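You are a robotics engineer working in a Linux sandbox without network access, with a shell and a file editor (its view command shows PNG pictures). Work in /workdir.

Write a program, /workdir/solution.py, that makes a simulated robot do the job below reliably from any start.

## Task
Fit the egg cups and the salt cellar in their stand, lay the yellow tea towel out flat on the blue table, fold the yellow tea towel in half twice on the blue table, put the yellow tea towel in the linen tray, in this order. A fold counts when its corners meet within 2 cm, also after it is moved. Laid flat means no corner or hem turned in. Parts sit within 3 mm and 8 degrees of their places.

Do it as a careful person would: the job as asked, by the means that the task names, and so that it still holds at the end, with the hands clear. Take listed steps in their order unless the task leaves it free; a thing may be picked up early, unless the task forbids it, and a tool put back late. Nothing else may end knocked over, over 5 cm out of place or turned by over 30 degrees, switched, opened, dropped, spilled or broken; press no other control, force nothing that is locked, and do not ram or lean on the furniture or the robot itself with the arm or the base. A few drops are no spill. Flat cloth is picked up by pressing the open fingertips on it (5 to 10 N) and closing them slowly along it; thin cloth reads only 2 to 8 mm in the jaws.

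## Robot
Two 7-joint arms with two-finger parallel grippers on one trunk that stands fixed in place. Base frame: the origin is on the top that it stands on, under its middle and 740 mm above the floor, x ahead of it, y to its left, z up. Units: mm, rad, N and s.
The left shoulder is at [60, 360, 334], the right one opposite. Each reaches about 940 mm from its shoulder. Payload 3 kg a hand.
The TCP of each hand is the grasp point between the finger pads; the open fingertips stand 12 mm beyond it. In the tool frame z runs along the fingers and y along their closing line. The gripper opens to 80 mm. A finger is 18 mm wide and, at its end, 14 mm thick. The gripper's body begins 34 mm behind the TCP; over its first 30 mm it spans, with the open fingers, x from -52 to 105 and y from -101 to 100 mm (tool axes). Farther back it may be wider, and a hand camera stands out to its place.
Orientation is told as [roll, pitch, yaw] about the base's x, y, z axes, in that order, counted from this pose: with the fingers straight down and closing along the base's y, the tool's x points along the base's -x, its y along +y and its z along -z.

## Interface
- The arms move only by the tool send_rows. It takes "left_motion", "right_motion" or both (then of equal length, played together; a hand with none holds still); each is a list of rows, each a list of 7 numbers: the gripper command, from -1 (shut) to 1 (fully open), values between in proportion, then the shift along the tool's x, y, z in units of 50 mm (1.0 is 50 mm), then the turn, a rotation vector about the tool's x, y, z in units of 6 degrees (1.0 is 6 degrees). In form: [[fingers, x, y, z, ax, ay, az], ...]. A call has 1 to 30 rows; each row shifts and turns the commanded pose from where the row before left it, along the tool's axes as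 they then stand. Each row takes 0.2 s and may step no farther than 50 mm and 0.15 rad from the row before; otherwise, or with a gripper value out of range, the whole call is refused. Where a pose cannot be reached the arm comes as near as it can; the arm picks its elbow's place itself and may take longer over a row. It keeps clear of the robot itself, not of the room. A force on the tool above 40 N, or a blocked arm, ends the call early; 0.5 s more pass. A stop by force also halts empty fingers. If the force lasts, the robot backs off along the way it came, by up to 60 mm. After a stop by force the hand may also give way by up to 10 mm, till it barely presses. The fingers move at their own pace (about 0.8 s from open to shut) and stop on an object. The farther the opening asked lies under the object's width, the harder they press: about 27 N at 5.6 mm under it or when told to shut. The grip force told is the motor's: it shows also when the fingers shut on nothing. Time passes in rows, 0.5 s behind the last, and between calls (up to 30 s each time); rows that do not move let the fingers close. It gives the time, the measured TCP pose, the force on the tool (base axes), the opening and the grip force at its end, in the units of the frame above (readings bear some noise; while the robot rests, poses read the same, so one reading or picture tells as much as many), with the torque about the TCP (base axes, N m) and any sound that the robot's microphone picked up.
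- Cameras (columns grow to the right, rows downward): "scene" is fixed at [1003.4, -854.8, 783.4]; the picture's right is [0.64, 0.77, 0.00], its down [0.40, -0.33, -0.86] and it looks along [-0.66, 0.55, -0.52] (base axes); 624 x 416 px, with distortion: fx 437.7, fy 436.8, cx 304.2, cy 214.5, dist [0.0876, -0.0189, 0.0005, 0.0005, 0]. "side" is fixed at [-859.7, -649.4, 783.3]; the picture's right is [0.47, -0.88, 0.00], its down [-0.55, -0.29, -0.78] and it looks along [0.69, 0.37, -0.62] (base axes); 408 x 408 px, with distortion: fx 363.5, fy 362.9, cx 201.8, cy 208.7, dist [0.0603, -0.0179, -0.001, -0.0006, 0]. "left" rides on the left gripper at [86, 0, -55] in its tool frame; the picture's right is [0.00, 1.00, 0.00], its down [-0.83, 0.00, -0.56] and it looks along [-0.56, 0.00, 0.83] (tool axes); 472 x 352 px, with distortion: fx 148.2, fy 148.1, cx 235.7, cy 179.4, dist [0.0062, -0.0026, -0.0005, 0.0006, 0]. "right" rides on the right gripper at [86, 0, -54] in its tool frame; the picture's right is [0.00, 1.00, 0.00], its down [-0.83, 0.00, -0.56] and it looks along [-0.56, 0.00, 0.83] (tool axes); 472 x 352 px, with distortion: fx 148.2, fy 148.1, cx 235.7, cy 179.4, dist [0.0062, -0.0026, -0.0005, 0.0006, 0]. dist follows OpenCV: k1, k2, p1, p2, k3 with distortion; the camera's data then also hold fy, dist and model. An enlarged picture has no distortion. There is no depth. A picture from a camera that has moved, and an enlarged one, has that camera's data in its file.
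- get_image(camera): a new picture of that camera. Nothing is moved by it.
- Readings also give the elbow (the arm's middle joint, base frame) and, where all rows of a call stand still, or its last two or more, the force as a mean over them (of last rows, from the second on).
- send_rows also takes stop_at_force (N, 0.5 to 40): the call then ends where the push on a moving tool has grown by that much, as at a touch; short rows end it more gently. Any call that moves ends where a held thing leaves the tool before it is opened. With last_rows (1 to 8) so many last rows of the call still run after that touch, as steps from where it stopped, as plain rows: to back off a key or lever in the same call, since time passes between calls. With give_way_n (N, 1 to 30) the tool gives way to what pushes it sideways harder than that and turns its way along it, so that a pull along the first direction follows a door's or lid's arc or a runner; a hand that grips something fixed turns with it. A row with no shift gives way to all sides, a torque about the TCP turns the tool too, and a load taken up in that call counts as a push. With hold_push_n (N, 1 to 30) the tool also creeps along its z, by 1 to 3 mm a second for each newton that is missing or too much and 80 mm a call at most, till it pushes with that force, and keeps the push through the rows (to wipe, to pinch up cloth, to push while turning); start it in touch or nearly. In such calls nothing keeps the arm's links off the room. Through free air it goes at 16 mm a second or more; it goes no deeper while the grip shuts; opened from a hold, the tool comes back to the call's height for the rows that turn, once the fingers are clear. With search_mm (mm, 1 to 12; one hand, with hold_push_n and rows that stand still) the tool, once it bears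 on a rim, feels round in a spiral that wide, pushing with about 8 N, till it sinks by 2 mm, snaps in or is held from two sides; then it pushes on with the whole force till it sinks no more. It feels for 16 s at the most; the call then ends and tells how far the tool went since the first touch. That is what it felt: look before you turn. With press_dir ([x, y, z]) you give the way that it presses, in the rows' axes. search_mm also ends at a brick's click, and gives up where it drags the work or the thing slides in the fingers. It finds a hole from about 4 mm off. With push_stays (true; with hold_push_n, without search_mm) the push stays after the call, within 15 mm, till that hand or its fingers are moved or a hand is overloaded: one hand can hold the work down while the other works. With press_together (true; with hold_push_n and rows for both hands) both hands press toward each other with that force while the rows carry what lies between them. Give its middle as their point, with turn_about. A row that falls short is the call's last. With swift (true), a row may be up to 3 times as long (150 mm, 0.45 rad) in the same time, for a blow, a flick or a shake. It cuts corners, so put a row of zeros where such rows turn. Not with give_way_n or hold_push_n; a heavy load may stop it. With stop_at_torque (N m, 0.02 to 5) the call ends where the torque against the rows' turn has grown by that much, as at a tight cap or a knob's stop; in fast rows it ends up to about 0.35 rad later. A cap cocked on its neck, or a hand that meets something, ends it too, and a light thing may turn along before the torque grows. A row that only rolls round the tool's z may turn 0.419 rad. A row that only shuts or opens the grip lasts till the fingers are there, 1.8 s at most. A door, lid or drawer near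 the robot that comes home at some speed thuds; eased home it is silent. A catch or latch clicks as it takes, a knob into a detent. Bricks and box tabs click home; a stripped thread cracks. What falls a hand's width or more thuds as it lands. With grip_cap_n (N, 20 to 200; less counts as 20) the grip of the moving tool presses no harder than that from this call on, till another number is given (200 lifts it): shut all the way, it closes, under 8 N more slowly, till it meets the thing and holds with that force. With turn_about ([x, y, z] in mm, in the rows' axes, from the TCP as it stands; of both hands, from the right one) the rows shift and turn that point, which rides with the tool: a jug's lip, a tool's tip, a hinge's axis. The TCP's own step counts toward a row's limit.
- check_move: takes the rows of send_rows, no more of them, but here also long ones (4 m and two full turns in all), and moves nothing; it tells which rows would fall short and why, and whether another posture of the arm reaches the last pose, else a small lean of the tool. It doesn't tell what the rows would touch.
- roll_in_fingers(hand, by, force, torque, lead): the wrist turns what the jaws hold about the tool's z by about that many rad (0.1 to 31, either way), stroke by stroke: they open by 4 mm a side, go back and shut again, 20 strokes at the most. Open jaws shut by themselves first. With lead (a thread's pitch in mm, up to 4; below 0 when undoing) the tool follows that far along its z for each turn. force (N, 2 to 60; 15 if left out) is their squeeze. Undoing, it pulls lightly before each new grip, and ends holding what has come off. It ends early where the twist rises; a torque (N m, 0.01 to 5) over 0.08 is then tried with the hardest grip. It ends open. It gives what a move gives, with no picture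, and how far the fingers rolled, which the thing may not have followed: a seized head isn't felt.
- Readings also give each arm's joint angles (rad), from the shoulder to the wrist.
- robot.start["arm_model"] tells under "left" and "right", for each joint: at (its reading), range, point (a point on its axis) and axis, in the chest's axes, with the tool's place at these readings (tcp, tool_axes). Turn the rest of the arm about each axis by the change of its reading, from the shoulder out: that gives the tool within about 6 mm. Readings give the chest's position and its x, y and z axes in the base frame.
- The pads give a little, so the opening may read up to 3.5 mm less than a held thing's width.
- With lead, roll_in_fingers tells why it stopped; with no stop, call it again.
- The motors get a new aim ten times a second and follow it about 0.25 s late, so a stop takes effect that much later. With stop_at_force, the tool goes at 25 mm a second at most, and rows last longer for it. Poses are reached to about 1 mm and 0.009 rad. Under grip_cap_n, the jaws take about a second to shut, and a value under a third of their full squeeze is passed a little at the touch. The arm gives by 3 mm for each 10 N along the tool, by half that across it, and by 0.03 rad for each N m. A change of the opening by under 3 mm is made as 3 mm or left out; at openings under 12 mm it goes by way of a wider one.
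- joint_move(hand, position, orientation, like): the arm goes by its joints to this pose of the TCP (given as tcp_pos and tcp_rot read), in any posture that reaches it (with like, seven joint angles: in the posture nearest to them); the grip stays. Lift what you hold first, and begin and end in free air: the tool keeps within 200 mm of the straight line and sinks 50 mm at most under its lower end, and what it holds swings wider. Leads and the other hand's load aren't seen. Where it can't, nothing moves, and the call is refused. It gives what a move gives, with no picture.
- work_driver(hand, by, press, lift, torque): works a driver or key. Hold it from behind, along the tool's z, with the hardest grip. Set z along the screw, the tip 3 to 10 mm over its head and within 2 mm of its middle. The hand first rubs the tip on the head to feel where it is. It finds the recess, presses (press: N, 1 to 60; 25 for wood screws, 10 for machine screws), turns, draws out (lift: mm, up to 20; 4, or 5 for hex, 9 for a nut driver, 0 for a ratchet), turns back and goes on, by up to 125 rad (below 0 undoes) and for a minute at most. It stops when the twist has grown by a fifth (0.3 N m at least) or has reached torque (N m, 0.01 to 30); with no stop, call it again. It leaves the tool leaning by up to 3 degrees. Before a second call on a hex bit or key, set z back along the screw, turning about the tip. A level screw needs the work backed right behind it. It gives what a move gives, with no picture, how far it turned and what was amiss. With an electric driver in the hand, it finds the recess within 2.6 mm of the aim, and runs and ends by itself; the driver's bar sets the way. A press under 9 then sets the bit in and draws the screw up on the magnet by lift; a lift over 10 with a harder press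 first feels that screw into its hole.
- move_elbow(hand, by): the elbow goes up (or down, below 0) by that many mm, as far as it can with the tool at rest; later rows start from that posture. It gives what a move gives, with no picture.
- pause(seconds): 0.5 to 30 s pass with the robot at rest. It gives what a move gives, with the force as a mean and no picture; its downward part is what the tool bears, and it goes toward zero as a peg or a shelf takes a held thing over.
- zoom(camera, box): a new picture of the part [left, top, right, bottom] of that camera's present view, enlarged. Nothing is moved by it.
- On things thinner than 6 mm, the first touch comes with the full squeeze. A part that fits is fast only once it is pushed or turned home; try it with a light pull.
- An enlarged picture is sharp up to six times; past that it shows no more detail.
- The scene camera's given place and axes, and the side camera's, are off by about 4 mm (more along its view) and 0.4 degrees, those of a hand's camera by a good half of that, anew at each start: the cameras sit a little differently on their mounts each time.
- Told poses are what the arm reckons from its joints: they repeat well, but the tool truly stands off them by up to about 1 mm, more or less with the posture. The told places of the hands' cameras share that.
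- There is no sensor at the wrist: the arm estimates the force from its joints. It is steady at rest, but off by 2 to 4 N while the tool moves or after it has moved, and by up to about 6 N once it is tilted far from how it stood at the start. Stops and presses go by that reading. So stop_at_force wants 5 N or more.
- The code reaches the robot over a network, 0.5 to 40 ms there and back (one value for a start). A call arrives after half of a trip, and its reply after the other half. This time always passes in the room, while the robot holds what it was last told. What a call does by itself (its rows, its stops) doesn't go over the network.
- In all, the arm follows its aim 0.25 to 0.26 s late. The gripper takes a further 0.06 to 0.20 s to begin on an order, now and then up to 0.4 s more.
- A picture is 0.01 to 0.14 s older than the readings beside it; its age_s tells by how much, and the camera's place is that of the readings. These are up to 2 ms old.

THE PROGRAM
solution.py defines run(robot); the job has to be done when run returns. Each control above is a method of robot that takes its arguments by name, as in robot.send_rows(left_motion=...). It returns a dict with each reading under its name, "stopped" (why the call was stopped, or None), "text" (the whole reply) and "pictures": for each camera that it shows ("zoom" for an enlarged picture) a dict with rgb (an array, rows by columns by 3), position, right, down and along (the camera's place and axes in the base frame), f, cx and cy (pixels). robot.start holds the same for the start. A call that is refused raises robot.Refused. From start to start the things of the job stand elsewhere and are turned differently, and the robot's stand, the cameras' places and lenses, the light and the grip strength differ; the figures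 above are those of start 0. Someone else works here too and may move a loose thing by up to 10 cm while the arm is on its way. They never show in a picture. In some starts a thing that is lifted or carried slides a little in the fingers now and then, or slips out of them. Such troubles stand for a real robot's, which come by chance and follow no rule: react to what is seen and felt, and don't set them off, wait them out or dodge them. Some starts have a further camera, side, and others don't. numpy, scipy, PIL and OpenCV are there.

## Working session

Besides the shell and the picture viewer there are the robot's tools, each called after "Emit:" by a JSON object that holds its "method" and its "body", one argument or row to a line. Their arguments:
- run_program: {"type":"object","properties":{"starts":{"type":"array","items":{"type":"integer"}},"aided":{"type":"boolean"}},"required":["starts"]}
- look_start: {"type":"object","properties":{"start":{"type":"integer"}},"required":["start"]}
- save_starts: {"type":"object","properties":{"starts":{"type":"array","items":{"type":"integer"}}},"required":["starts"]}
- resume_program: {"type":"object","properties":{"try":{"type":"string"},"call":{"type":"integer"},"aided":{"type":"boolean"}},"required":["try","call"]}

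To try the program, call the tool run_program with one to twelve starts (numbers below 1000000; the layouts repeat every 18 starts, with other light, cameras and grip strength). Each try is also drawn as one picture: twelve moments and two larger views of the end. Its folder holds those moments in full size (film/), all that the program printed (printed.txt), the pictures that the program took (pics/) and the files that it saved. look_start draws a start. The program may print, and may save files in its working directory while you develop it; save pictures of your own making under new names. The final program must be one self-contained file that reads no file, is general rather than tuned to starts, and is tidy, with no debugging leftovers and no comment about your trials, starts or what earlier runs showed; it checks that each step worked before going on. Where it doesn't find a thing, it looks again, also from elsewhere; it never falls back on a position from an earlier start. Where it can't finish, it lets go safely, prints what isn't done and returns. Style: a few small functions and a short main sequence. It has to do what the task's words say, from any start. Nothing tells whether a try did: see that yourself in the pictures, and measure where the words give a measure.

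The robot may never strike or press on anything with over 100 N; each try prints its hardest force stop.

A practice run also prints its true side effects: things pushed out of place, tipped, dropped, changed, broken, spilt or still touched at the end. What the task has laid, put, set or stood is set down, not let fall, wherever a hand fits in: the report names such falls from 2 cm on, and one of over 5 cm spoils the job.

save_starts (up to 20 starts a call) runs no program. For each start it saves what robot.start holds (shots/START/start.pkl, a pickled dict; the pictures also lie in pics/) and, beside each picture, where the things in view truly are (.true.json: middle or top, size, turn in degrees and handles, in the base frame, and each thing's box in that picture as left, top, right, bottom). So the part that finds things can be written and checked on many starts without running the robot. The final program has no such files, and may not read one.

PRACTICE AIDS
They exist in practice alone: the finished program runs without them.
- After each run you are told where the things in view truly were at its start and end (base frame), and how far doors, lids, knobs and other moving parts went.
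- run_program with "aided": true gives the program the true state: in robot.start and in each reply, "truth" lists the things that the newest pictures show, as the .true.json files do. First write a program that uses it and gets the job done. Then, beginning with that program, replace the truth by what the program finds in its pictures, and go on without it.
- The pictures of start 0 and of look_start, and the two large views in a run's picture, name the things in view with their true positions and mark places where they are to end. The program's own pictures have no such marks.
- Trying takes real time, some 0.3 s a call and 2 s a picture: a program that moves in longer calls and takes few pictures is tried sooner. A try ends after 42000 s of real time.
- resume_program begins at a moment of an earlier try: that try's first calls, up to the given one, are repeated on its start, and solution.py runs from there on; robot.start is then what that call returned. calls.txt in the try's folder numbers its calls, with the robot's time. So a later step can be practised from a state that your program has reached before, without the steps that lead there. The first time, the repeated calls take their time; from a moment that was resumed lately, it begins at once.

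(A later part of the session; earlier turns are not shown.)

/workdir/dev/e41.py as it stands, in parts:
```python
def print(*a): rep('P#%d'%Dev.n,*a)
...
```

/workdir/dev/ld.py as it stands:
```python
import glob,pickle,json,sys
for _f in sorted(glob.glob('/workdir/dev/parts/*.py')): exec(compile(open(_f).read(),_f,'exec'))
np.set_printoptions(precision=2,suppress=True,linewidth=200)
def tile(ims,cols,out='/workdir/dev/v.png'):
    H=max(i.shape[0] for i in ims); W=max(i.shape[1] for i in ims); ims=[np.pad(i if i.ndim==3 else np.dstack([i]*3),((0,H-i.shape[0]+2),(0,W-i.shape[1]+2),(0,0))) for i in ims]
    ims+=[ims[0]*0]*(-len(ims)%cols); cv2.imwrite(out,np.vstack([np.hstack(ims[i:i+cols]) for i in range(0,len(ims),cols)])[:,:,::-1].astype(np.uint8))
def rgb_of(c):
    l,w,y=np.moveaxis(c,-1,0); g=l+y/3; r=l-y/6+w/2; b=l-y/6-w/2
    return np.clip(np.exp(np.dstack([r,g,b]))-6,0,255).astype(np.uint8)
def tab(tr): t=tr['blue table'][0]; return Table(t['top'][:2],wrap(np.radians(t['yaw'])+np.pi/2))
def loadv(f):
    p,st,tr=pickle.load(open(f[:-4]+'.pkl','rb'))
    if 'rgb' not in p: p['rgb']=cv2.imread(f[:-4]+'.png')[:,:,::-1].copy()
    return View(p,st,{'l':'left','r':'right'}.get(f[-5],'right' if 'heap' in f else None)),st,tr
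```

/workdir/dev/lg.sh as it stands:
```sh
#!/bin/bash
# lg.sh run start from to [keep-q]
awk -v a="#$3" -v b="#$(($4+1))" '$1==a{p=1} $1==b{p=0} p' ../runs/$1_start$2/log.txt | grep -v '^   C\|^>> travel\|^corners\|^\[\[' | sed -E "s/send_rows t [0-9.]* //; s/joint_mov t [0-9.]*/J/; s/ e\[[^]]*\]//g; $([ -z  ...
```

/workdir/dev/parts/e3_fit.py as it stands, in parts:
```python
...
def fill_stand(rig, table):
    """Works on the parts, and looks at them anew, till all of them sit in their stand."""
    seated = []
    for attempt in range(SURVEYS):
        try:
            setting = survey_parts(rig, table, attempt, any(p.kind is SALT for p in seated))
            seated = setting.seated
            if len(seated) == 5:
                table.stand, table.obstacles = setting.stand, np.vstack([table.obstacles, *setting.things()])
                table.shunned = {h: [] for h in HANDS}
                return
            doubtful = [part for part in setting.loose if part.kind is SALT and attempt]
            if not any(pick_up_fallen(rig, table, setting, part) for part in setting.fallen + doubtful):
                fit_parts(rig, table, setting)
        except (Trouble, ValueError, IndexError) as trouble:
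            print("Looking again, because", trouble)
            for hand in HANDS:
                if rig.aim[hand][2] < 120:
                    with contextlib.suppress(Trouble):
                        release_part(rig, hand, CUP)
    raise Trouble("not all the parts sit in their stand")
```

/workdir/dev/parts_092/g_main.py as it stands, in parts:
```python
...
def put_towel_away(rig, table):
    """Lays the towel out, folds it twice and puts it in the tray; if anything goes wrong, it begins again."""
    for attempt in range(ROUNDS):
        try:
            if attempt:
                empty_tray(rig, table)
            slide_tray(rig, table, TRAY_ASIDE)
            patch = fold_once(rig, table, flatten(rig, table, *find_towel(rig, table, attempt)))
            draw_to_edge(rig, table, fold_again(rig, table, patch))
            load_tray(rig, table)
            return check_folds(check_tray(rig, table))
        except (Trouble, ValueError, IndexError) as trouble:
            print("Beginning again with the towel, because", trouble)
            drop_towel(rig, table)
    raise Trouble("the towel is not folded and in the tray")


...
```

```bash
cd /workdir/runs; for d in 093_*; do echo == ${d:9}; grep -E '^(F2|DR|LD|FOLD1|intray|P#|CAP|EXC|PARTS|!)' $d/rep.txt | sed -E 's/ \[\[.*//; s/(curl[^ ]*).*/\1/; s/Looking again, because/L:/; s/Beginning again with the towel, because/B:/' | cut -c1-150 | tr '\n' ';'; echo; done
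```

```text
== 234
P#222 B: a corner of the towel cannot be picked up;FOLD1 [6,7];F2 G13 x[0,1,-2,-8] y[0,-4,-4,-9] z[1,3,6,7];DR G14 x[0,2,-3,-7] y[0,-4,-3,-10] z[1,2,6,7];LD G19 x[0,3,-7,2] y[0,3,13,18] z[6,8,12,12];intray [179,254,180,261] m3 curl[3,16,13,5];P#486 B: the folds have not held;intray [179,254,181,261] m4 curl[3,17,13,5];!69 N  #728 pinch_middle;FOLD1 [9,11];F2 G11 x[0,1,6,-2] y[0,-2,-2,-5] z[1,4,6,11];CAP;CAP;EXC #800 KeyError('cap') ['run', 'g', 'slide_tray', 'rest', 'g', 'travel', '<genexpr>', 'step_to', 'dc', 'capped'];
== 236
FOLD1 [9,10];F2 G17 x[0,0,-8,5] y[0,9,15,11] z[1,2,4,4];DR G13 x[0,-1,4,2] y[0,10,12,9] z[1,2,4,6];LD G14 x[0,10,11,12] y[0,-1,3,5] z[6,7,9,10];intray [181,255,180,255] m1 curl[3,2,1,2];intray [176,262,178,272] m10 curl[5,5,20,8];
== 237
FOLD1 [9,10];F2 G12 x[0,0,6,-5] y[0,8,6,8] z[1,4,4,8];DR G11 x[0,-1,6,4] y[0,9,8,3] z[1,4,4,11];LD G11 x[0,7,8,4] y[0,-3,5,6] z[6,9,10,15];intray [183,256,180,259] m2 curl[3,1,4,1];intray [180,262,177,270] m8 curl[3,5,10,0];
== 239
FOLD1 [3,20];F2 G15 x[0,1,-7,1] y[0,-5,-7,-4] z[1,12,12,14];DR G15 x[0,2,-4,1] y[0,-5,-8,-4] z[1,11,12,13];LD G19 x[0,2,-2,-1] y[0,13,15,6] z[6,17,17,19];intray [179,253,181,259] m2 curl[3,7,6,3];intray [178,253,178,258] m3 curl[2,5,8,6];
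== 240
P#10 L: the part is not in the fingers;P#26 L: the fingers met something on their way to an egg cup;P#45 L: the fingers met something on their way to an egg cup;P#64 L: the fingers met something on their way to an egg cup;P#83 L: the fingers met something on their way to an egg cup;PARTS FAILED;!40 N  #205 slide_tray;!40 N  #239 slide_tray;P#240 B: the tray cannot be brought to its place;!54 N  #285 slide_tray;P#286 B: the tray cannot be brought to its place;!40 N  #315 slide_tray;P#332 B: the tray cannot be brought to its place;!40 N  #345 slide_tray;!40 N  #353 slide_tray;!40 N  #361 slide_tray;!40 N  #377 slide_tray;P#378 B: the tray cannot be brought to its place;P#385 The job is not done: the towel is not folded and in the tray;
== 242
!48 N  #307 pinch_corners;FOLD1 [4,9];F2 G9 x[0,4,3,-1] y[0,-1,-1,-6] z[1,2,5,8];DR G9 x[0,5,3,0] y[0,-1,-1,-7] z[1,2,4,7];LD G12 x[0,3,0,-6] y[0,-2,4,4] z[6,8,10,12];intray [177,252,176,252] m3 curl[3,7,7,14];P#449 B: the folds have not held;intray [176,252,176,251] m3 curl[3,6,6,14];!44 N  #631 pinch_corners;!46 N  #632 pinch_corners;!57 N  #670 pinch_corners;!50 N  #672 pinch_corners;CAP;CAP;EXC #800 KeyError('cap') ['run', 'g', 'slide_tray', 'rest', 'g', 'travel', '<genexpr>', 'step_to', 'dc', 'capped'];
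== 243
FOLD1 [6,13];F2 G12 x[0,0,3,-1] y[0,-4,-6,-7] z[1,4,5,11];DR G12 x[0,3,1,1] y[0,-6,-4,-8] z[1,4,4,10];LD G8 x[0,1,1,0] y[0,1,-1,-3] z[6,11,13,14];intray [180,255,180,259] m1 curl[2,3,5,3];intray [175,258,173,265] m6 curl[1,4,10,3];
== 246
FOLD1 [8,9];F2 G13 x[0,4,-2,2] y[0,-6,-8,-1] z[1,3,11,11];DR G12 x[0,4,2,1] y[0,-6,1,-9] z[1,2,8,9];LD G13 x[0,1,-9,4] y[0,3,-1,-1] z[6,7,12,13];intray [180,254,179,259] m2 curl[2,5,2,5];intray [179,256,177,261] m3 curl[3,5,7,2];
== 247
!50 N  #273 pinch_corners;FOLD1 [3,16];F2 G7 x[0,1,1,-2] y[0,-3,1,-2] z[1,3,4,7];DR G5 x[0,1,1,1] y[0,-3,2,-2] z[-2,0,1,3];LD G17 x[0,3,10,6] y[0,2,13,14] z[6,7,9,11];intray [179,257,175,259] m2 curl[3,5,5,6];P#445 B: the towel does not lie within the tray;intray [179,258,175,259] m2 curl[3,6,5,6];!57 N  #618 pinch_corners;!79 N  #619 pinch_corners;!48 N  #620 pinch_corners;P#676 B: a hand cannot get to its place;P#724 B: stopped in row 2 (right hand): the arm was blocked (arm near the robot's body); the commanded pose is now the measured one;FOLD1 [8,10];F2 G14 x[0,4,5,-5] y[0,-3,-5,-11] z[4,6,11,11];CAP;CAP;EXC #800 KeyError('cap') ['run', 'g', 'slide_tray', 'rest', 'move', 'dc', 'capped'];
== 250
P#11 L: the part is not in the fingers;P#39 L: the fingers met something on their way to an egg cup;P#189 L: the fingers met something on their way to an egg cup;P#208 L: the fingers met something on their way to an egg cup;P#229 L: the fingers met something on their way to an egg cup;PARTS FAILED;!51 N  #372 pinch_middle;FOLD1 [5,7];F2 G13 x[0,0,3,-5] y[0,6,12,9] z[1,2,4,6];DR G12 x[0,-1,3,1] y[0,7,11,5] z[1,2,4,6];LD G16 x[0,9,13,9] y[0,1,7,12] z[6,7,8,11];intray [186,255,178,254] m3 curl[3,2,3,5];intray [179,254,176,255] m2 curl[4,3,21,6];
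== 251
P#203 B: a corner of the towel cannot be picked up;P#275 B: a corner of the towel cannot be picked up;FOLD1 [2,16];F2 G14 x[0,-1,5,1] y[0,4,-2,-5] z[1,2,4,13];DR G12 x[0,-1,1,2] y[0,3,1,-5] z[1,2,3,11];LD G11 x[0,6,8,2] y[0,0,7,6] z[6,7,8,15];intray [178,253,175,255] m3 curl[3,1,7,4];intray [183,253,179,264] m7 curl[5,5,7,12];
== 253
P#18 L: the part is not in the fingers;P#54 L: the part is not in the fingers;P#87 L: the part is not in the fingers;P#188 L: the part is not in the fingers;PARTS FAILED;FOLD1 [3,7];F2 G14 x[0,1,6,-7] y[0,4,1,6] z[1,2,3,6];P#630 B: the second fold is not true;intray [19,133,33,138] m103 curl[0,8,12,0];!45 N  #749 pinch_middle;FOLD1 [6,9];CAP;F2 G10 x[0,2,8,2] y[0,6,-1,4] z[1,2,4,5];CAP;EXC #800 KeyError('cap') ['run', 'g', 'slide_tray', 'rest', 'g', 'travel', '<genexpr>', 'step_to', 'dc', 'capped'];
```

```bash
cd /workdir/dev; ./lg.sh 093 240 196 216 1 260; ./lg.sh 093 240 232 241 1 260; ./lg.sh 093 240 1 46 "" 150
```

```text
#196 s50_pick_up_fallen_r
REP lie cup [316,-436] 0.91 err [-3,4,-4] h3 rise 7/7
REP lie cup [317,-436] 0.91 err [-3,4,-3] h3 rise 7/7
>> move_part
options [('r', np.float64(0.8), np.float64(0.5), 225, 10, False), ('r', np.float64(0.4), np.float64(0.9), 228, 20, False), ('r', np.float64(0.2), np.float64(1.1), 231, 23, False), ('r', np.float64(0.0), np.float64(0.0), 207, 1, False), ('r', np.float64(0.2), n
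REP no move [317,-436]
>> ease_stand
eased [0.0 0.0]
REP PARTS FAILED
>> see_tray
#197 J l [180 492 349 -90 -0.0 -0.3] F[0,0,1] w80.0/0.1 q[-0.05,-0.69,-0.04,2.66,-0.02,1.17,-1.64] 
#198 s51_see_tray_l
tray [140,449,-173] err [5.7,5.2,0.0]
>> slide_tray
#199 J r [-30 -850 459 240 0.1 0.1] F[0,2,3] w80.0/0.2 q[-1.07,0.15,-0.32,1.55,0.05,1.44,0.7] 
>> see_tray
#200 J l [140 448 349 -90 0.1 -0.0] F[1,-1,1] w80.0/0.0 q[0.01,-0.84,0.04,2.75,0.03,1.23,-1.55] 
#201 s52_see_tray_l
tray [140,449,-173] err [5.7,5.3,0.0]
#202 J l [222 509 196 -253 39 -17] F[6,-3,2] w80.0/0.1 q[0.26,-0.34,-0.34,2.86,1.85,0.24,-0.02] 
#203 J l [126 561 128 187 22 2.6] F[2,0,3] w80.0/0.1 q[0.3,-0.15,-0.49,2.82,2.52,-0.07,0.54] 
#204 l [126 561 52 -173 22 2.8] F[3,-2,3] w32.0/0.0 q[0.21,0.17,-0.42,2.78,2.68,0.21,0.4] 
#205 l [126 561 47 -173 21 4.0] F[2,-1,3] w32.0/0.1 q[0.24,0.2,-0.44,2.77,2.73,0.21,0.35] stopped in row 1 (left hand): the force on the tool passed its limit at 40 N (the readings
REP !40 N  #205 slide_tray
#206 l [124 562 178 -173 22 3.6] F[2,-3,2] w32.0/0.1 q[0.37,-0.33,-0.55,2.79,2.56,-0.29,0.46] 
>> see_tray
#207 J l [183 552 200 -200 34 -0.7] F[2,-1,4] w32.0/0.1 q[0.38,-0.37,-0.5,2.79,2.31,-0.11,0.3] 
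#208 J l [140 449 349 -89 0.0 0.0] F[0,-2,1] w32.0/0.1 q[0.0,-0.84,0.04,2.75,0.03,1.23,-1.55] 
#209 s53_see_tray_l
tray [140,449,-173] err [5.6,5.5,-0.0]
#210 J l [228 517 217 -253 44 -16] F[4,-1,3] w32.0/0.1 q[0.18,-0.39,-0.31,2.86,1.95,0.28,-0.15] 
#211 J l [126 561 129 187 22 2.8] F[2,0,2] w32.0/0.1 q[0.27,-0.15,-0.46,2.82,2.54,-0.07,0.53] 
#212 l [127 561 52 -173 22 2.8] F[1,0,4] w32.0/0.0 q[0.2,0.17,-0.41,2.78,2.68,0.22,0.4] 
#213 l [127 561 49 -173 22 3.0] F[0,1,2] w32.0/0.1 q[0.21,0.18,-0.42,2.78,2.7,0.22,0.38] stopped in row 1 (left hand): the force on the tool changed by as much as was asked; the c
#214 l [126 562 179 -173 22 2.9] F[1,0,0] w32.0/0.1 q[0.45,-0.36,-0.61,2.81,2.44,-0.29,0.59] 
>> see_tray
#215 J l [180 555 201 -205 34 -1.1] F[2,-3,2] w32.0/0.2 q[0.4,-0.4,-0.5,2.83,2.17,-0.12,0.38] 
#216 J l [140 449 350 -90 -0.2 -0.1] F[1,-2,0] w32.0/0.2 q[0.01,-0.84,0.04,2.75,0.03,1.24,-1.55] 
#232 J l [202 358 345 -42 15 -34] F[2,-1,0] w32.0/0.0 q[0.23,-0.73,-0.12,2.83,0.7,0.8,-1.04] 
#233 J l [139 448 350 -89 -0.0 0.2] F[1,-2,0] w32.0/0.0 q[-0.0,-0.84,0.05,2.75,0.03,1.24,-1.55] 
#234 s56_see_tray_l
tray [141,449,-173] err [5.8,5.3,-0.0]
#235 J l [184 381 333 -60 4.3 -23] F[2,-2,-1] w32.0/0.0 q[0.1,-0.69,-0.04,2.75,0.46,1.02,-1.21] 
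#236 J l [283 472 297 102 51 -25] F[3,-2,3] w32.0/0.1 q[0.39,-0.47,-0.41,2.75,1.88,0.27,-0.03] 
#237 J l [126 561 129 187 22 2.8] F[3,-1,2] w32.0/0.0 q[0.27,-0.15,-0.46,2.82,2.55,-0.07,0.52] 
#238 l [127 561 51 -173 22 2.8] F[1,-1,4] w32.0/0.1 q[0.2,0.17,-0.41,2.78,2.68,0.22,0.39] 
#239 l [126 561 49 -173 22 2.9] F[2,-1,3] w32.0/0.1 q[0.2,0.18,-0.41,2.78,2.69,0.23,0.38] stopped in row 1 (left hand): the force on the tool passed its limit at 40 N (the readings
REP !40 N  #239 slide_tray
#240 l [126 561 179 -173 22 2.8] F[2,-3,1] w32.0/0.1 q[0.48,-0.37,-0.62,2.81,2.41,-0.3,0.63] 
REP P#240 Beginning again with the towel, because the tray cannot be brought to its place
>> drop_towel
#241 l [126 561 179 -173 22 2.8] F[2,-2,2] w39.8/0.0 q[0.48,-0.37,-0.62,2.81,2.41,-0.3,0.63] 
#1 J l [129 380 399 -90 0.0 0.2] F[1,-1,-1] w80.0/0.0 
#2 J r [146 -190 380 -165 -0.1 -0.2] F[-2,0,3] w80.0/0.2 
#3 s01_survey_parts_r
REP survey #3 t8 True stand [-3,2] seated 0 c3 c5 c4 c2 s3
>> ease_stand
eased [0.0 0.0]
>> move_part
options [('r', np.float64(0.4), np.float64(0.4), 6, 6, True), ('r', np.float64(0.2), np.float64(0.2), 3, 18, True), ('r', np.float64(0.2), np.float64(
#4 J r [256 -485 124 150 -19 11] F[-2,-1,0] w80.0/0.0 
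>> take_part
>> look_closely
#6 s02_look_closely_r
close [0.4,-1.9] [1.4,-3.5]
#7 r [244 -481 87 150 -19 11] F[0,3,1] w66.0/0.1 
#8 r [229 -472 45 150 -19 11] F[-2,0,0] w66.0/0.0 
#9 r [229 -472 45 150 -19 11] F[-2,0,0] w45.1/28 
#10 r [256 -485 124 150 -19 11] F[-3,0,-1] w20.0/0.0 stopped in row 5 (right hand): the held thing left the tool; the commanded pose is now the
REP P#10 Looking again, because the part is not in the fingers
>> survey_parts
#11 J r [146 -189 380 194 0.0 -0.1] F[-1,1,1] w0.0/22 
#12 s03_survey_parts_r
#13 J r [84 -452 379 135 0.2 0.1] F[-1,2,0] w0.0/21 
#14 s04_survey_parts_r
#15 J r [-108 50 380 254 -0.1 0.1] F[1,0,0] w0.0/21 
#16 s05_survey_parts_r
REP survey #16 t37 True stand [-2,3] seated 0 c2 c3 c2 s4 cL2
>> pick_up_fallen
#17 J r [299 -365 149 374 -0.0 0.1] F[-1,1,1] w0.0/21 
#19 r [299 -365 149 14 -0.0 0.1] F[-1,1,1] w79.6/0.0 
#20 s06_pick_up_fallen_r
#21 r [320 -443 150 15 -0.1 0.2] F[-1,2,1] w79.6/0.0 
#22 s07_pick_up_fallen_r
REP lie cup [326,-439] 0.81 err [7,1,-2] h4 rise 16/7
REP lie cup [326,-439] 0.81 err [7,1,-2] h4 rise 16/7
>> move_part
options [('r', np.float64(0.8), np.float64(0.4), 121, 11, False), ('r', np.float64(0.2), np.float64(0.9), 119, 15, False), ('r', np.float64(0.4), np.f
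#23 J r [388 -393 101 36 -36 -27] F[-1,0,0] w79.6/0.1 
>> take_part
#25 r [365 -409 53 36 -37 -27] F[-2,-1,1] w65.5/0.0 
#26 r [345 -424 30 36 -37 -27] F[1,-1,3] w65.5/0.0 stopped in row 1 (right hand): the force on the tool changed by as much as was asked; the 
REP P#26 Looking again, because the fingers met something on their way to an egg cup
#27 r [345 -424 30 36 -37 -27] F[1,-1,3] w65.5/0.4 
#28 r [394 -387 110 36 -37 -27] F[0,-3,0] w65.5/0.1 
>> survey_parts
#29 J r [145 -328 380 164 0.2 -0.1] F[0,-1,1] w65.5/0.0 
#30 s08_survey_parts_r
#31 J r [146 -189 380 195 0.2 -0.2] F[0,-1,1] w65.5/0.0 
#32 s09_survey_parts_r
#33 J r [84 -452 379 135 0.2 0.1] F[0,1,-1] w65.5/0.0 
#34 s10_survey_parts_r
REP survey #34 t77 True stand [-2,3] seated 0 c2 c3 c4 s4 cL4
>> pick_up_fallen
#35 J r [295 -365 150 14 -0.1 -0.2] F[0,-1,1] w65.5/0.1 
#37 r [295 -365 150 15 -0.1 -0.1] F[0,-1,1] w79.6/0.1 
#38 s11_pick_up_fallen_r
#39 r [316 -442 149 15 0.2 0.2] F[-2,0,-1] w79.6/0.0 
#40 s12_pick_up_fallen_r
REP lie cup [327,-439] 0.80 err [7,2,-2] h5 rise 17/7
REP lie cup [327,-439] 0.80 err [7,2,-2] h5 rise 17/7
>> move_part
options [('r', np.float64(0.2), np.float64(0.9), 110, 15, False), ('r', np.float64(0.4), np.float64(0.8), 113, 13, False), ('r', np.float64(0.0), np.f
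#41 J r [438 -501 263 -101 15 -5.7] F[0,0,0] w79.6/0.1 
#42 J r [356 -415 102 -142 -11 -8.6] F[-1,2,2] w79.6/0.2 
>> take_part
#44 r [348 -422 65 -142 -11 -8.7] F[0,2,2] w65.5/0.0 
#45 r [341 -428 29 -142 -11 -8.5] F[0,0,2] w65.5/0.1 stopped in row 1 (right hand): the force on the tool changed by as much as was asked; the 
REP P#45 Looking again, because the fingers met something on their way to an egg cup
#46 r [341 -428 29 -142 -11 -8.5] F[0,0,2] w65.5/0.0 
```

View /workdir/runs/093_start240/film.png

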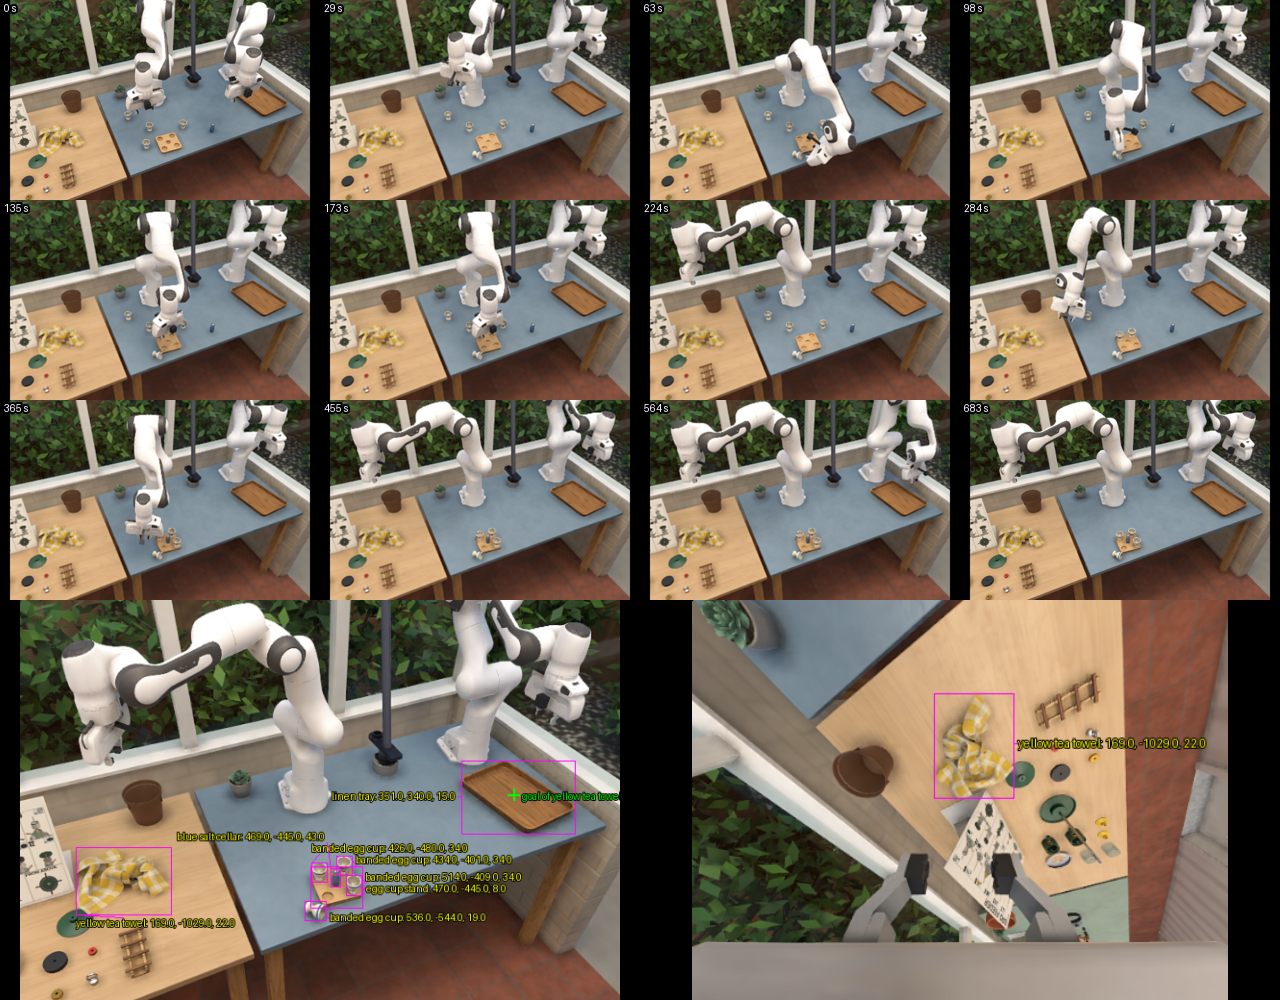

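```bash
cd /workdir/dev; grep -E "^REP (lie|no move|P#|survey|seat|set_down)|^options|changed by" ../runs/093_start250/log.txt | sed -E 's/np.float64//g; s/ q\[.*//' | awk '/PARTS/{exit} {print}' | cut -c1-170 | head -90 | grep -v "True), ('"; echo; grep -E "^REP (lie|no move|P#)|changed by" ../runs/093_start240/log.txt | sed -E 's/np.float64//g; s/ q\[.*//' | cut -c1-130 | uniq | head -24; sed -n 80,261p parts/e2_parts.py
```

```text
REP survey #3 t7 True stand [3,-2] seated 0 c3 c3 c1 c2 s0
REP P#11 Looking again, because the part is not in the fingers
REP survey #29 t100 True stand [1,-1] seated 0 c3 c2 c3 s1 cL7
REP lie cup [121,-339] 0.72 err [0,-1,6] h22 rise 7/7
REP lie cup [121,-339] 0.71 err [0,-1,6] h22 rise 7/7
options [('r', (0.8), (0.5), 26, 12, False), ('l', (0.8), (0.5), 33, 10, False), ('r', (0.2), (0.2), 15, 7, False), ('r', (0.0), (0.0), 23, 0, False), ('r', (0.0), (0.0),
#39 send_rows t 146.7 r [152.0 -304.5 57.0 47.7 -30.5 -33.5] F[0,0,2] w65.9/0.2
REP P#39 Looking again, because the fingers met something on their way to an egg cup
REP survey #59 t225 False stand [1,-1] seated 0 c4 c2 c4 s1
REP seat #84 r p0.2 1 off 0 z34
#101 send_rows t 312.9 r [261.5 -343.5 52.9 44.6 -8.2 -8.3] F[0,0,-1] w45.1/41.6
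REP seat #103 r p0.2 2 off 1 z34
#119 send_rows t 336.1 r [234.4 -453.7 53.2 74.7 -2.8 -11.3] F[0,-1,0] w45.1/41.9
REP seat #121 r p0.2 3 off 0 z34
options [('r', (0.8), (0.8), 17, 13, False), ('r', (1.0), (1.0), 19, 16, False), ('l', (1.0), (1.0), 23, 19, False), ('r', (0.8), (0.8), 32, 31, False), ('l', (0.8), (0.8
#134 send_rows t 358.3 r [201.1 -50.8 61.8 44.8 -32.4 -32.2] F[-1,1,0] w22.2/41.9
REP set_down #136 r p0.8
#152 send_rows t 378.6 r [249.4 -399.4 70.7 -60.1 -5.5 10.0] F[-1,0,-1] w22.2/42.1
REP seat #154 r p0.2 4 off 0 z43
REP survey #172 t454 False stand [1,-2] seated 4
REP survey #178 t492 True stand [2,-1] seated 4 cL5
REP lie cup [123,-339] 0.75 err [2,-1,4] h22 rise 9/7
REP lie cup [123,-339] 0.75 err [2,-1,4] h23 rise 10/7
options [('l', (0.8), (0.5), 74, 9, False), ('r', (0.8), (0.5), 70, 14, False), ('r', (0.8), (0.9), 70, 19, False), ('l', (0.8), (0.9), 74, 22, False), ('r', (0.8), (0.7)
#189 send_rows t 521.0 l [144.2 -317.1 45.0 48.4 -29.3 -34.7] F[-1,0,-2] w65.9/0.1
REP P#189 Looking again, because the fingers met something on their way to an egg cup
REP survey #198 t544 True stand [2,-1] seated 4 cL5
REP lie cup [123,-339] 0.76 err [2,-1,6] h23 rise 9/7
REP lie cup [123,-339] 0.76 err [2,-1,6] h22 rise 9/7
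options [('r', (0.8), (0.5), 52, 14, False), ('l', (0.8), (0.5), 79, 10, False), ('r', (0.8), (0.8), 52, 18, False), ('l', (0.8), (0.8), 79, 21, False), ('r', (0.0), (0.0
#208 send_rows t 567.1 r [145.0 -314.5 44.0 48.7 -29.7 -34.7] F[1,0,-1] w65.9/0.0
REP P#208 Looking again, because the fingers met something on their way to an egg cup
REP survey #218 t588 True stand [2,-2] seated 4 cL5
REP lie cup [123,-339] 0.76 err [2,-1,5] h23 rise 10/7
REP lie cup [123,-339] 0.76 err [2,-1,6] h22 rise 10/7
options [('r', (0.8), (0.5), 57, 15, False), ('l', (0.8), (0.5), 81, 9, False), ('r', (0.8), (0.9), 57, 24, False), ('l', (0.8), (0.9), 81, 25, False), ('r', (0.0), (0.1)
#229 send_rows t 613.4 r [145.5 -313.5 44.4 48.7 -29.7 -34.7] F[0,-1,0] w65.9/0.0
REP P#229 Looking again, because the fingers met something on their way to an egg cup
#338 send_rows t 797.7 l [198.9 344.5 389.3 -90.0 -1.0 0.5] F[1,-4,0] w2.6/27.8

REP P#10 Looking again, because the part is not in the fingers
REP lie cup [326,-439] 0.81 err [7,1,-2] h4 rise 16/7
#26 send_rows t 60.6 r [345.3 -424.6 30.3 36.6 -37.2 -27.2] F[1,-1,3] w65.5/0.0
REP P#26 Looking again, because the fingers met something on their way to an egg cup
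REP lie cup [327,-439] 0.80 err [7,2,-2] h5 rise 17/7
#45 send_rows t 103.5 r [341.2 -428.0 29.4 -142.2 -11.5 -8.5] F[0,0,2] w65.5/0.1
REP P#45 Looking again, because the fingers met something on their way to an egg cup
REP lie cup [327,-439] 0.80 err [7,2,-2] h6 rise 18/7
REP lie cup [327,-439] 0.80 err [7,2,-1] h7 rise 19/7
#64 send_rows t 147.0 r [344.1 -424.0 30.4 39.1 -35.7 -28.7] F[-2,-1,3] w65.5/0.1
REP P#64 Looking again, because the fingers met something on their way to an egg cup
REP lie cup [326,-439] 0.79 err [7,1,-2] h5 rise 17/7
REP lie cup [326,-439] 0.79 err [7,1,-2] h6 rise 17/7
#83 send_rows t 187.1 r [341.0 -427.1 30.4 -142.1 -18.5 -14.0] F[-1,-1,-2] w65.5/0.1
REP P#83 Looking again, because the fingers met something on their way to an egg cup
REP lie cup [316,-439] 0.92 err [-4,2,0] h4 rise 1/7
REP lie cup [316,-439] 0.92 err [-4,2,0] h4 rise 2/7
REP no move [316,-439]
#180 send_rows t 329.6 r [249.9 -340.8 70.3 179.9 -11.9 -0.3] F[-1,0,2] w22.3/28.2
REP lie cup [316,-436] 0.91 err [-3,4,-4] h3 rise 7/7
REP lie cup [317,-436] 0.91 err [-3,4,-3] h3 rise 7/7
REP no move [317,-436]
#213 send_rows t 402.0 l [127.1 561.4 49.1 -173.3 22.6 3.0] F[0,1,2] w32.0/0.1
#221 send_rows t 416.2 l [126.7 560.6 47.2 -172.8 22.6 3.5] F[2,-3,4] w32.0/0.1
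    """The axis of a part that lies. A lie is its middle, the heading from its foot to its top, and the rise of that."""
    return lifted(heading(lie[..., 3]) * np.cos(lie[..., 4:]), np.sin(lie[..., 4]))


@dataclasses.dataclass(eq=False)
class Kind:
    """A kind of part: how it is told and how surely, where it is gripped, its radii, and how it comes to lie."""
    name: str
    score: object
    lying_score: object
    doubt: float
    height: float
    grip: float
    opening: float
    radius: float
    foot: float
    hole: float
    lying_height: float
    lying_rise: float

    def find(self, views, grid, floor):
        """The points of a grid where such a part stands in all the views that show them; the plainest first."""
        maps = np.array([self.score(view, grid, floor) for view in views])
        found = []
        for view, scores in zip(views, np.nan_to_num(maps)):
            while scores.max() > 0.45:
                near = length(grid - grid.reshape(-1, 2)[scores.argmax()])
                weights = np.maximum(0, scores - 0.85 * scores.max()) * (near < 15)
                xy = (grid * weights[..., None]).sum((0, 1)) / weights.sum()
                support = np.nanmean([scores.max(), *maps[:, near < 12].max(-1)])
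                if support > 0.45:
                    found.append((support - length(xy - view.position[:2]) / 3000, xy))
                scores[near < 46] = 0
        return [xy for _, xy in sorted(found, key=lambda sighting: -sighting[0])]

    def rate(self, view, lies):
        """How much a view shows such a part in these lies; NaN where it cannot tell."""
        axis = axis_of(lies)
        side = unit(np.cross(axis, lies[..., :3] - view.position))
        frame = np.stack([axis, side, np.cross(axis, side)], -2)

        def colours(points):
            colour, seen = view.sample(lies[..., None, :3] + (np.array(points) - [self.height / 2, 0, 0]) @ frame)
            return np.where(seen[..., None], colour, np.nan)

        return self.lying_score(colours)

    def find_lying(self, views, grid, floor):
        """The lies in which such a part shows at points of a grid; the plainest first."""
        middles = lifted(grid, floor + self.lying_height)
        busy = ndimage.morphological_gradient(top_view(views, middles)[0][..., 1], 9) > 0.3
        lies = np.stack([lifted(lifted(middles, turn), self.lying_rise) for turn in YAWS], -2)
        maps = np.zeros((len(views), *lies.shape[:-1]))
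        maps[:, busy] = [self.rate(view, lies[busy]) for view in views] if busy.any() else 0
        scores = ndimage.maximum_filter(np.nan_to_num(maps), (1, 3, 3, 1)).sum(0) / np.maximum(np.isfinite(maps).sum(0), 2)
        found = []
        while scores.max() > (0.22 if self is CUP else 0.3):
            found.append(lies.reshape(-1, 5)[scores.argmax()])
            scores[length(grid - found[-1][:2]) < 36] = 0
        return found

    def fit_lying(self, views, guess):
        """The lie, near a guess or its reverse, that fits the views best, and how plainly it shows in them."""
        lies = guess + np.outer((0, np.pi), (0, 0, 0, 1, 0))
        for spread in (1.0, 0.6, 0.4, 0.25, 0.15, 0.08):
            lies = RANDOM.choice(lies, 8000) + RANDOM.normal(size=(8000, 5)) * spread * [10, 10, 6, 0.3, 0.3]
            scores = np.nan_to_num([self.rate(view, lies) for view in views]).mean(0)
            lies = lies[np.argsort(-scores)[:50]]
        return np.median(lies[np.cos(lies[:, 3] - lies[0, 3]) > 0], axis=0), scores.max()


CUP = Kind("an egg cup", cup_score, lying_cup_score, doubt=4.5, height=52.0, grip=45.0, opening=66.0,
           radius=24.0, foot=16.0, hole=17.5, lying_height=19.0, lying_rise=0.12)
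SALT = Kind("the salt cellar", salt_score, lying_salt_score, doubt=7.0, height=70.0, grip=62.0, opening=52.0,
            radius=16.0, foot=12.5, hole=14.0, lying_height=14.0, lying_rise=-0.08)
STAND_TOP, HOLE_FLOOR = 16.0, 8.0
OUTLOOKS = [("right", 0.0), ("right", -0.9), ("right", 1.2), ("left", 0.0), ("left", 0.5), ("right", 0.5), ("right", -0.45)]


def round_edge(view, guess, reach, z, radius, spread, weights=None):
    """The middle of a round edge, told from its side toward the camera: by any change, or by these weights of colour."""
    grid = lattice(guess - reach, guess + reach, reach / 24)
    colour, _ = probe(view, grid, z, rings((radius - 0.5, radius + 0.5), 0, np.pi + np.linspace(-spread, spread, 25)))
    change = np.subtract(*np.split(colour, 2, axis=-2))
    scores = np.tanh((length(change[..., :2]) if weights is None else change @ weights) / 0.15).mean(-1)
    return grid.reshape(-1, 2)[ndimage.gaussian_filter(scores, 1).argmax()]


def square(xy, reach, z):
    return lifted(xy + QUARTERS * reach, z)


def holes_of(stand, kind):
    centre, angle = stand
    return centre + turned(QUARTERS * 40 if kind is CUP else np.zeros((1, 2)), angle)


def nearest(points, xy):
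    return points[np.argmin(length(points - xy))]


class Part:
    """A part that stands on a floor of some height or, with a lie, has fallen over."""

    def __init__(self, kind, xy, floor=0.0, lie=None):
        self.kind, self.xy, self.floor, self.lie = kind, xy, floor, lie

    def along(self, z):
        """The point of its axis that far from its foot."""
        if self.lie is None:
            return lifted(self.xy, self.floor + z)
        return self.lie[:3] + (z - self.kind.height / 2) * axis_of(self.lie)

    def balls(self):
        radius = self.kind.radius
        return np.array([(*self.along(z), radius) for z in (radius, self.kind.height + 3 - radius)])


class Setting:
    """The stand and the parts that sit in it, stand elsewhere or have fallen over, as far as the views show them."""

    def __init__(self, table, views, salt_seated):
        def off_tray(points):
            return inside(table.of(points), *table.tray, TRAY_HALF) < -20

        def add(candidates, count):
            for part in candidates:
                apart = all(length(part.xy - p.xy) > 35 + 8 * (part.lie is not None and part.kind is p.kind) for p in parts)
                if sum(p.kind is part.kind for p in parts) < count and off_tray(part.xy) and apart:
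                    parts.append(part)

        *self.stand, plain = STAND.find(views, lambda g, _: (inside(table.of(g), 0, 0, TABLE_HALF) > 40) & off_tray(g))
        grid = table.at(lattice((-260, -615), (370, 200), 2.0))
        parts = [Part(SALT, self.stand[0], HOLE_FLOOR)] if salt_seated else []
        add(self.standing(CUP, views, grid), 4)
        if len(views) > 2:
            add(self.lying(CUP, views, grid[::2, ::2]), 4)
            add(self.lying(SALT, views, grid[::2, ::2]), 1)
        add(self.standing(SALT, views, grid), 1)
        self.seated = [p for p in parts if p.floor == HOLE_FLOOR]
        self.fallen = [p for p in parts if p.lie is not None]
        self.loose = [p for p in parts if p not in self.seated + self.fallen]
        self.whole = plain > 0.3 and len(parts) == 5

    def on_stand(self, points):
        return inside(points, *self.stand, STAND.half) > 0

    def standing(self, kind, views, grid):
        for xy in kind.find(views, grid, HOLE_FLOOR * self.on_stand(grid)[..., None]):
            in_hole = length(holes_of(self.stand, kind) - xy).min() < kind.doubt + 4
            yield Part(kind, xy, HOLE_FLOOR + 3 * (kind is SALT) if in_hole else STAND_TOP * self.on_stand(xy))

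    def lying(self, kind, views, grid):
        return [Part(kind, lie[:2], lie=lie) for lie in kind.find_lying(views, grid, STAND_TOP * self.on_stand(grid))]

    def others(self, part=None):
        return [p for p in self.seated + self.fallen + self.loose if p is not part]

    def things(self, but=None):
        return [p.balls() for p in self.others(but)]

    def hole_for(self, part):
        """The free hole that is nearest to a part on the stand, else to the right arm's foot; or None."""
        free = [hole for hole in holes_of(self.stand, part.kind) if all(length(hole - p.xy) > 38 for p in self.others(part))]
        return nearest(np.array(free), part.xy if part.floor else SHOULDER["right"][:2]) if free else None


def survey_parts(rig, table, attempt, salt_seated):
    """Looks at the parts from more and more sides, till all are found. Only a close look tells if the salt sits well."""
    field = [(x, y) for x in (-150 - 50 * bool(attempt), 380) for y in (-600, 150 * bool(attempt))]
    field, views = lifted(table.at(field)), []
    for k in np.roll(range(len(OUTLOOKS)), attempt // 2):
        hand, turn = OUTLOOKS[k]
        foot = table.of(SHOULDER[hand])
        spot = foot + 310 * heading(angle_of(np.array([100.0, -200.0]) - foot) + turn)
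        rest(rig, table, OTHER[hand])
        if hover(rig, table, hand, spot, 380, angle_of(table.of(SHOULDER["right"]) - spot)):
            views.append(look(rig, hand, field))
            setting = Setting(table, views, salt_seated)
            if setting.whole and (not attempt or not setting.loose or len(views) > 2):
                return setting
    return Setting(table, views + fixed_views(rig, field), salt_seated)
```

```bash
cd /workdir/dev; python3 - <<'EOF'
from ld import *
import re
ims=[]
for s in (240,250):
    R='/workdir/runs/093_start%d/'%s
    N=re.findall(r'(s\d+_pick_up_fallen_[lr])',open(R+'log.txt').read())
    for n in N[0:2]+N[4:6]+N[-2:]:
        im=cv2.resize(cv2.imread(R+n+'.png')[:,:,::-1],(300,224)).copy(); cv2.putText(im,'%d %s'%(s,n[:4]),(4,16),0,.5,(255,0,0),2); ims.append(im)
tile(ims,6); print('ok')
EOF
```

```text
ok
```

View /workdir/dev/v.png

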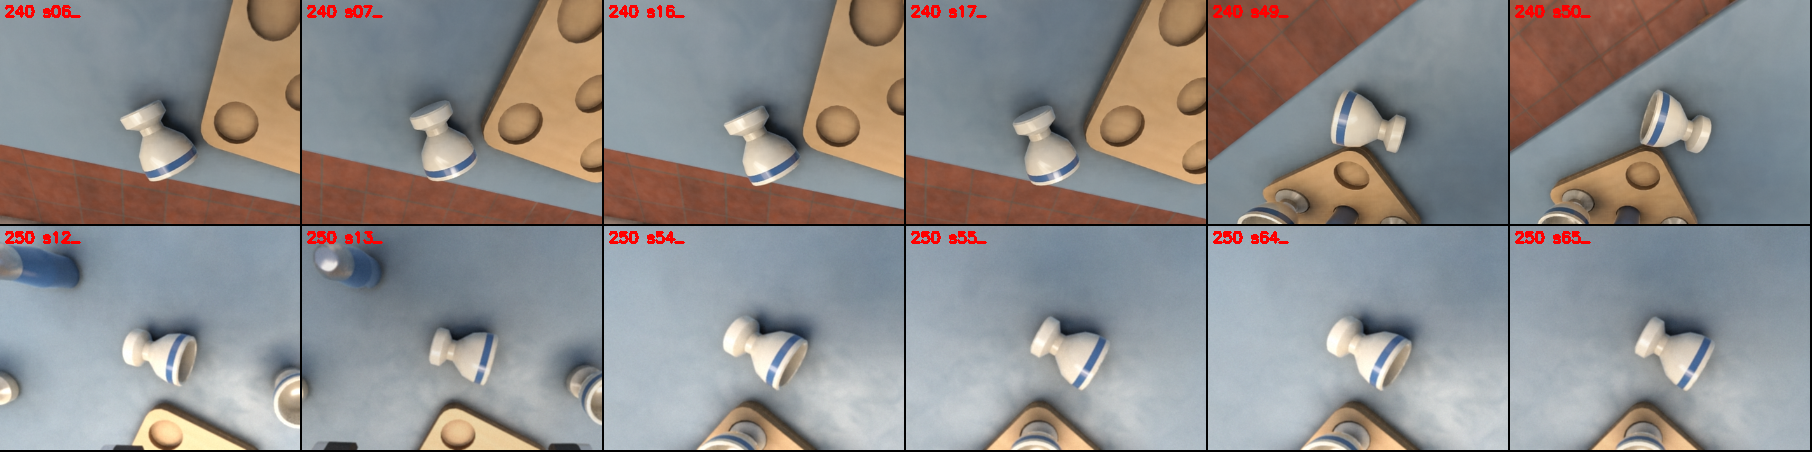

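```bash
cd /workdir/dev; sed -n 1,79p parts/e2_parts.py; grep -h "^lie" ../runs/0[6-9]*/rep.txt | awk '{k=$2$3; if(k!=p)print; p=k}' | cut -c5-70 | paste - - | head -50; ls t[4-8]*.py; grep -l fit_lying t*.py
```

```text
# ---------------------------------------------------------------- seeing the cups and the salt cellar

def probe(view, grid, floor, offsets):
    """The colours at points set off from a grid: away from the camera, to its left and up. Also, where all are seen."""
    away = unit(grid - view.position[:2])[..., None, :]
    offsets = np.asarray(offsets, float)
    points = grid[..., None, :] + away * offsets[:, :1] + across(away) * offsets[:, 1:2]
    colour, seen = view.sample(lifted(points, floor + offsets[:, 2]))
    return colour, seen.all(-1)


def rings(radii, z, angles):
    return np.vstack([lifted(radius * heading(angles), z) for radius in radii])


def evenly(scores):
    """The mean of scores, less something for their being uneven."""
    return np.maximum(0, scores.mean(-1) - scores.std(-1) / 2)


def cup_score(view, grid, floor):
    """How much each point looks like the place of an egg cup: a white rim that is darker within."""
    colour, seen = probe(view, grid, floor, rings((17.5, 21.5, 26), 52, np.arange(12) * np.pi / 6))
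    inner, rim, outer = np.split(colour, 3, axis=-2)
    paler = np.tanh(np.minimum(rim[..., 0] - inner[..., 0], length((rim - outer)[..., :2])) / 0.2)
    return np.where(seen, evenly(paler) * (abs(rim[..., 1:].mean(-2)).max(-1) < 0.4), np.nan)


def salt_score(view, grid, floor):
    """How much each point looks like the place of the salt cellar: a barrel, bluer than the table, under a metal cap."""
    barrel = [(-14, 0, 33), (-13, 0, 43), (-12, 0, 51), (-10, 7, 48), (-10, -7, 48), (-11, 8, 38), (-11, -8, 38)]
    beside = [(0, v, z) for v in (-19, 19) for z in (22, 32, 42)]
    foot_and_cap = [(-19, 0, 0), (-16, 9, 0), (-16, -9, 0), (-11, 0, 62), (-9, 6, 61), (-9, -6, 61)]
    colour, seen = probe(view, grid, floor, barrel + beside + foot_and_cap)
    around = colour[..., 7:, 1].reshape(*seen.shape, 4, 3).mean(-1).min(-1, keepdims=True)
    around = np.minimum(around, np.percentile(view.colour[..., 1], 20) + 0.1 + 0.3 * (floor > 0))
    return np.where(seen, np.tanh((around - colour[..., :7, 1]).mean(-1) / 0.3), np.nan)


def flanks(outline, out):
    """Points that far outside a part's outline: along it from its foot, to the side, and toward the camera."""
    return np.array([(z, side * (radius + out), 0.0) for z, radius in outline for side in (-1, 1)])


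def hoop(z, radius):
    """Such points round the side of a part that faces the camera."""
    return np.insert(radius * heading(np.pi / 2 + np.linspace(-0.9, 0.9, 5)), 0, z, axis=1)


def contrast(first, second, enough):
    return np.tanh(length((first - second)[..., :2] * [0.5, 1.0]) / enough)


def warmer(first, second):
    return np.tanh((first - second)[..., 1] / 0.35)


def lying_cup_score(colours):
    """How much the colours at such points look like an egg cup: a white bowl with a blue band, and a foot."""
    outline = ((3, 15.5), (25, 16), (31, 19), (37, 20.5))
    inner = colours(flanks(outline, -4))
    edges = contrast(inner, colours(flanks(outline, 4)), 0.25) * (abs(inner[..., 1]) < 0.5)
    return evenly(edges) * np.maximum(0, warmer(colours(hoop(37, 20.5)), colours(hoop(44.5, 22))).mean(-1))


def lying_salt_score(colours):
    """How much the colours at such points look like the salt cellar: a blue barrel that ends in a grey dome."""
    outline = ((4, 12.5), (18, 14), (32, 14.5), (52, 11.5))
    inner = colours(flanks(outline, -3.5))
    barrel = evenly(warmer(colours(flanks(outline, 3.5)), inner)) * (inner[..., 1].mean(-1) < -0.35)
    foot = warmer(*[colours([(z, 0, -12), (z, 0, 12)]).max(-2) for z in (-3, 3)])
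    neck = warmer(colours(hoop(61, 11)), colours(hoop(53, 11.5))).mean(-1)
    dome = contrast(*[colours(lifted(radius * heading(np.linspace(-1.2, 1.2, 7)) + [59, 0])) for radius in (8, 14)], 0.15)
    return barrel * 0.2 * (1 + foot + neck + 2 * evenly(dome))


def axis_of(lie):
cup [43,-314] 0.75 err [-1,-4,1] h0 rise -2/7	cup [327,-279] 0.44 err [122,31,-22] h62 rise -20/90
cup [238,-315] 0.75 err [43,74,-29] h5 rise -41/90	cup [155,33] 0.83 err [1,2,7] h-5 rise 3/7
cup [211,-187] 0.89 err [-3,-1,1] h7 rise 13/7	lar [258,-57] 0.49 err [-1,-4,-27] h-89 rise -84/90
cup [194,-193] 0.87 err [-4,-2,-3] h18 rise 16/7	cup [278,-316] 0.85 err [-1,2,5] h-84 rise 16/22
cup [181,-43] 0.84 err [-1,2,1] h3 rise 12/7	cup [224,-428] 0.18 err [14,-35,1] h-43 rise 36/90
cup [171,-435] 0.21 err [-28,-2,-24] h-71 rise 17/90	cup [21,-552] 0.43 err [5,-2,4] h14 rise 0/90
cup [143,-330] 0.90 err [-4,-2,6] h-17 rise 22/7	cup [4,-452] 0.83 err [-3,-7,-2] h-2 rise 17/7
cup [-12,-245] 0.87 err [-4,-2,5] h-2 rise 9/7	lar [205,-40] 0.40 err [9,3,-6] h-67 rise 34/90
cup [33,-407] 0.25 err [-27,3,-8] h-25 rise 25/7	cup [31,-409] 0.25 err [-28,0,-5] h-20 rise 18/7
cup [33,-408] 0.25 err [-27,1,-4] h-22 rise 21/7	cup [33,-407] 0.25 err [-27,3,-8] h-25 rise 25/7
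lar [120,2] 0.81 err [-2,-3,-2] h5 rise -6/-5	cup [281,-429] 0.80 err [-1,-1,4] h-41 rise 1/-7
cup [28,-320] 0.84 err [2,-1,4] h2 rise 0/7	cup [157,32] 0.70 err [4,-1,-2] h0 rise 0/7
cup [281,-426] 0.81 err [0,0,5] h-41 rise -2/-7	cup [280,-426] 0.80 err [-1,0,4] h-42 rise -2/-7
cup [219,-248] 0.89 err [-2,5,2] h8 rise 13/7	cup [214,-15] 0.86 err [-1,3,2] h0 rise 12/7
cup [-10,-530] 0.87 err [-1,-4,2] h24 rise 16/7	cup [202,-427] 0.61 err [-2,1,-6] h-26 rise -45/74
cup [215,-430] 0.50 err [5,-10,1] h60 rise -24/74	cup [201,-426] 0.51 err [-2,2,-16] h-19 rise -60/74
cup [207,-432] 0.56 err [-3,-6,15] h68 rise -6/74	cup [250,32] 0.78 err [0,-2,2] h-2 rise 13/7
cup [212,-431] 0.55 err [0,-9,0] h81 rise -23/74	cup [207,-432] 0.58 err [-4,-6,11] h22 rise 0/74
cup [207,-431] 0.53 err [-3,-6,16] h54 rise 0/74	cup [203,-428] 0.57 err [-3,0,15] h-33 rise -5/74
cup [209,-433] 0.54 err [-3,-8,20] h66 rise 12/74	cup [201,-427] 0.55 err [-4,2,-17] h-16 rise -43/74
cup [326,-439] 0.81 err [7,1,-2] h4 rise 16/7	cup [327,-439] 0.80 err [7,2,-2] h5 rise 17/7
cup [326,-439] 0.79 err [7,1,-2] h5 rise 17/7	cup [316,-439] 0.92 err [-4,2,0] h4 rise 1/7
cup [316,-436] 0.91 err [-3,4,-4] h3 rise 7/7	cup [317,-436] 0.91 err [-3,4,-3] h3 rise 7/7
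cup [121,-339] 0.72 err [0,-1,6] h22 rise 7/7	cup [123,-339] 0.75 err [2,-1,4] h22 rise 9/7
cup [267,-39] 0.85 err [-3,3,-1] h-5 rise 9/7	cup [300,-115] 0.82 err [-5,-2,-2] h2 rise 0/7
cup [301,-114] 0.82 err [-4,-2,-1] h2 rise 0/7	
t4.py
t40.py
t41.py
t42.py
t43.py
t44.py
t47.py
t48.py
t49.py
t5.py
t50.py
t51.py
t52.py
t53.py
t54.py
t55.py
t56.py
t57.py
t58.py
t59.py
t6.py
t60.py
t61.py
t62.py
t63.py
t64.py
t65.py
t66.py
t67.py
t7.py
t70.py
t71.py
t72.py
t73.py
t74.py
t75.py
t76.py
t77.py
t78.py
t79.py
t8.py
t80.py
t81.py
t82.py
t83.py
t84.py
t85.py
t79.py
```

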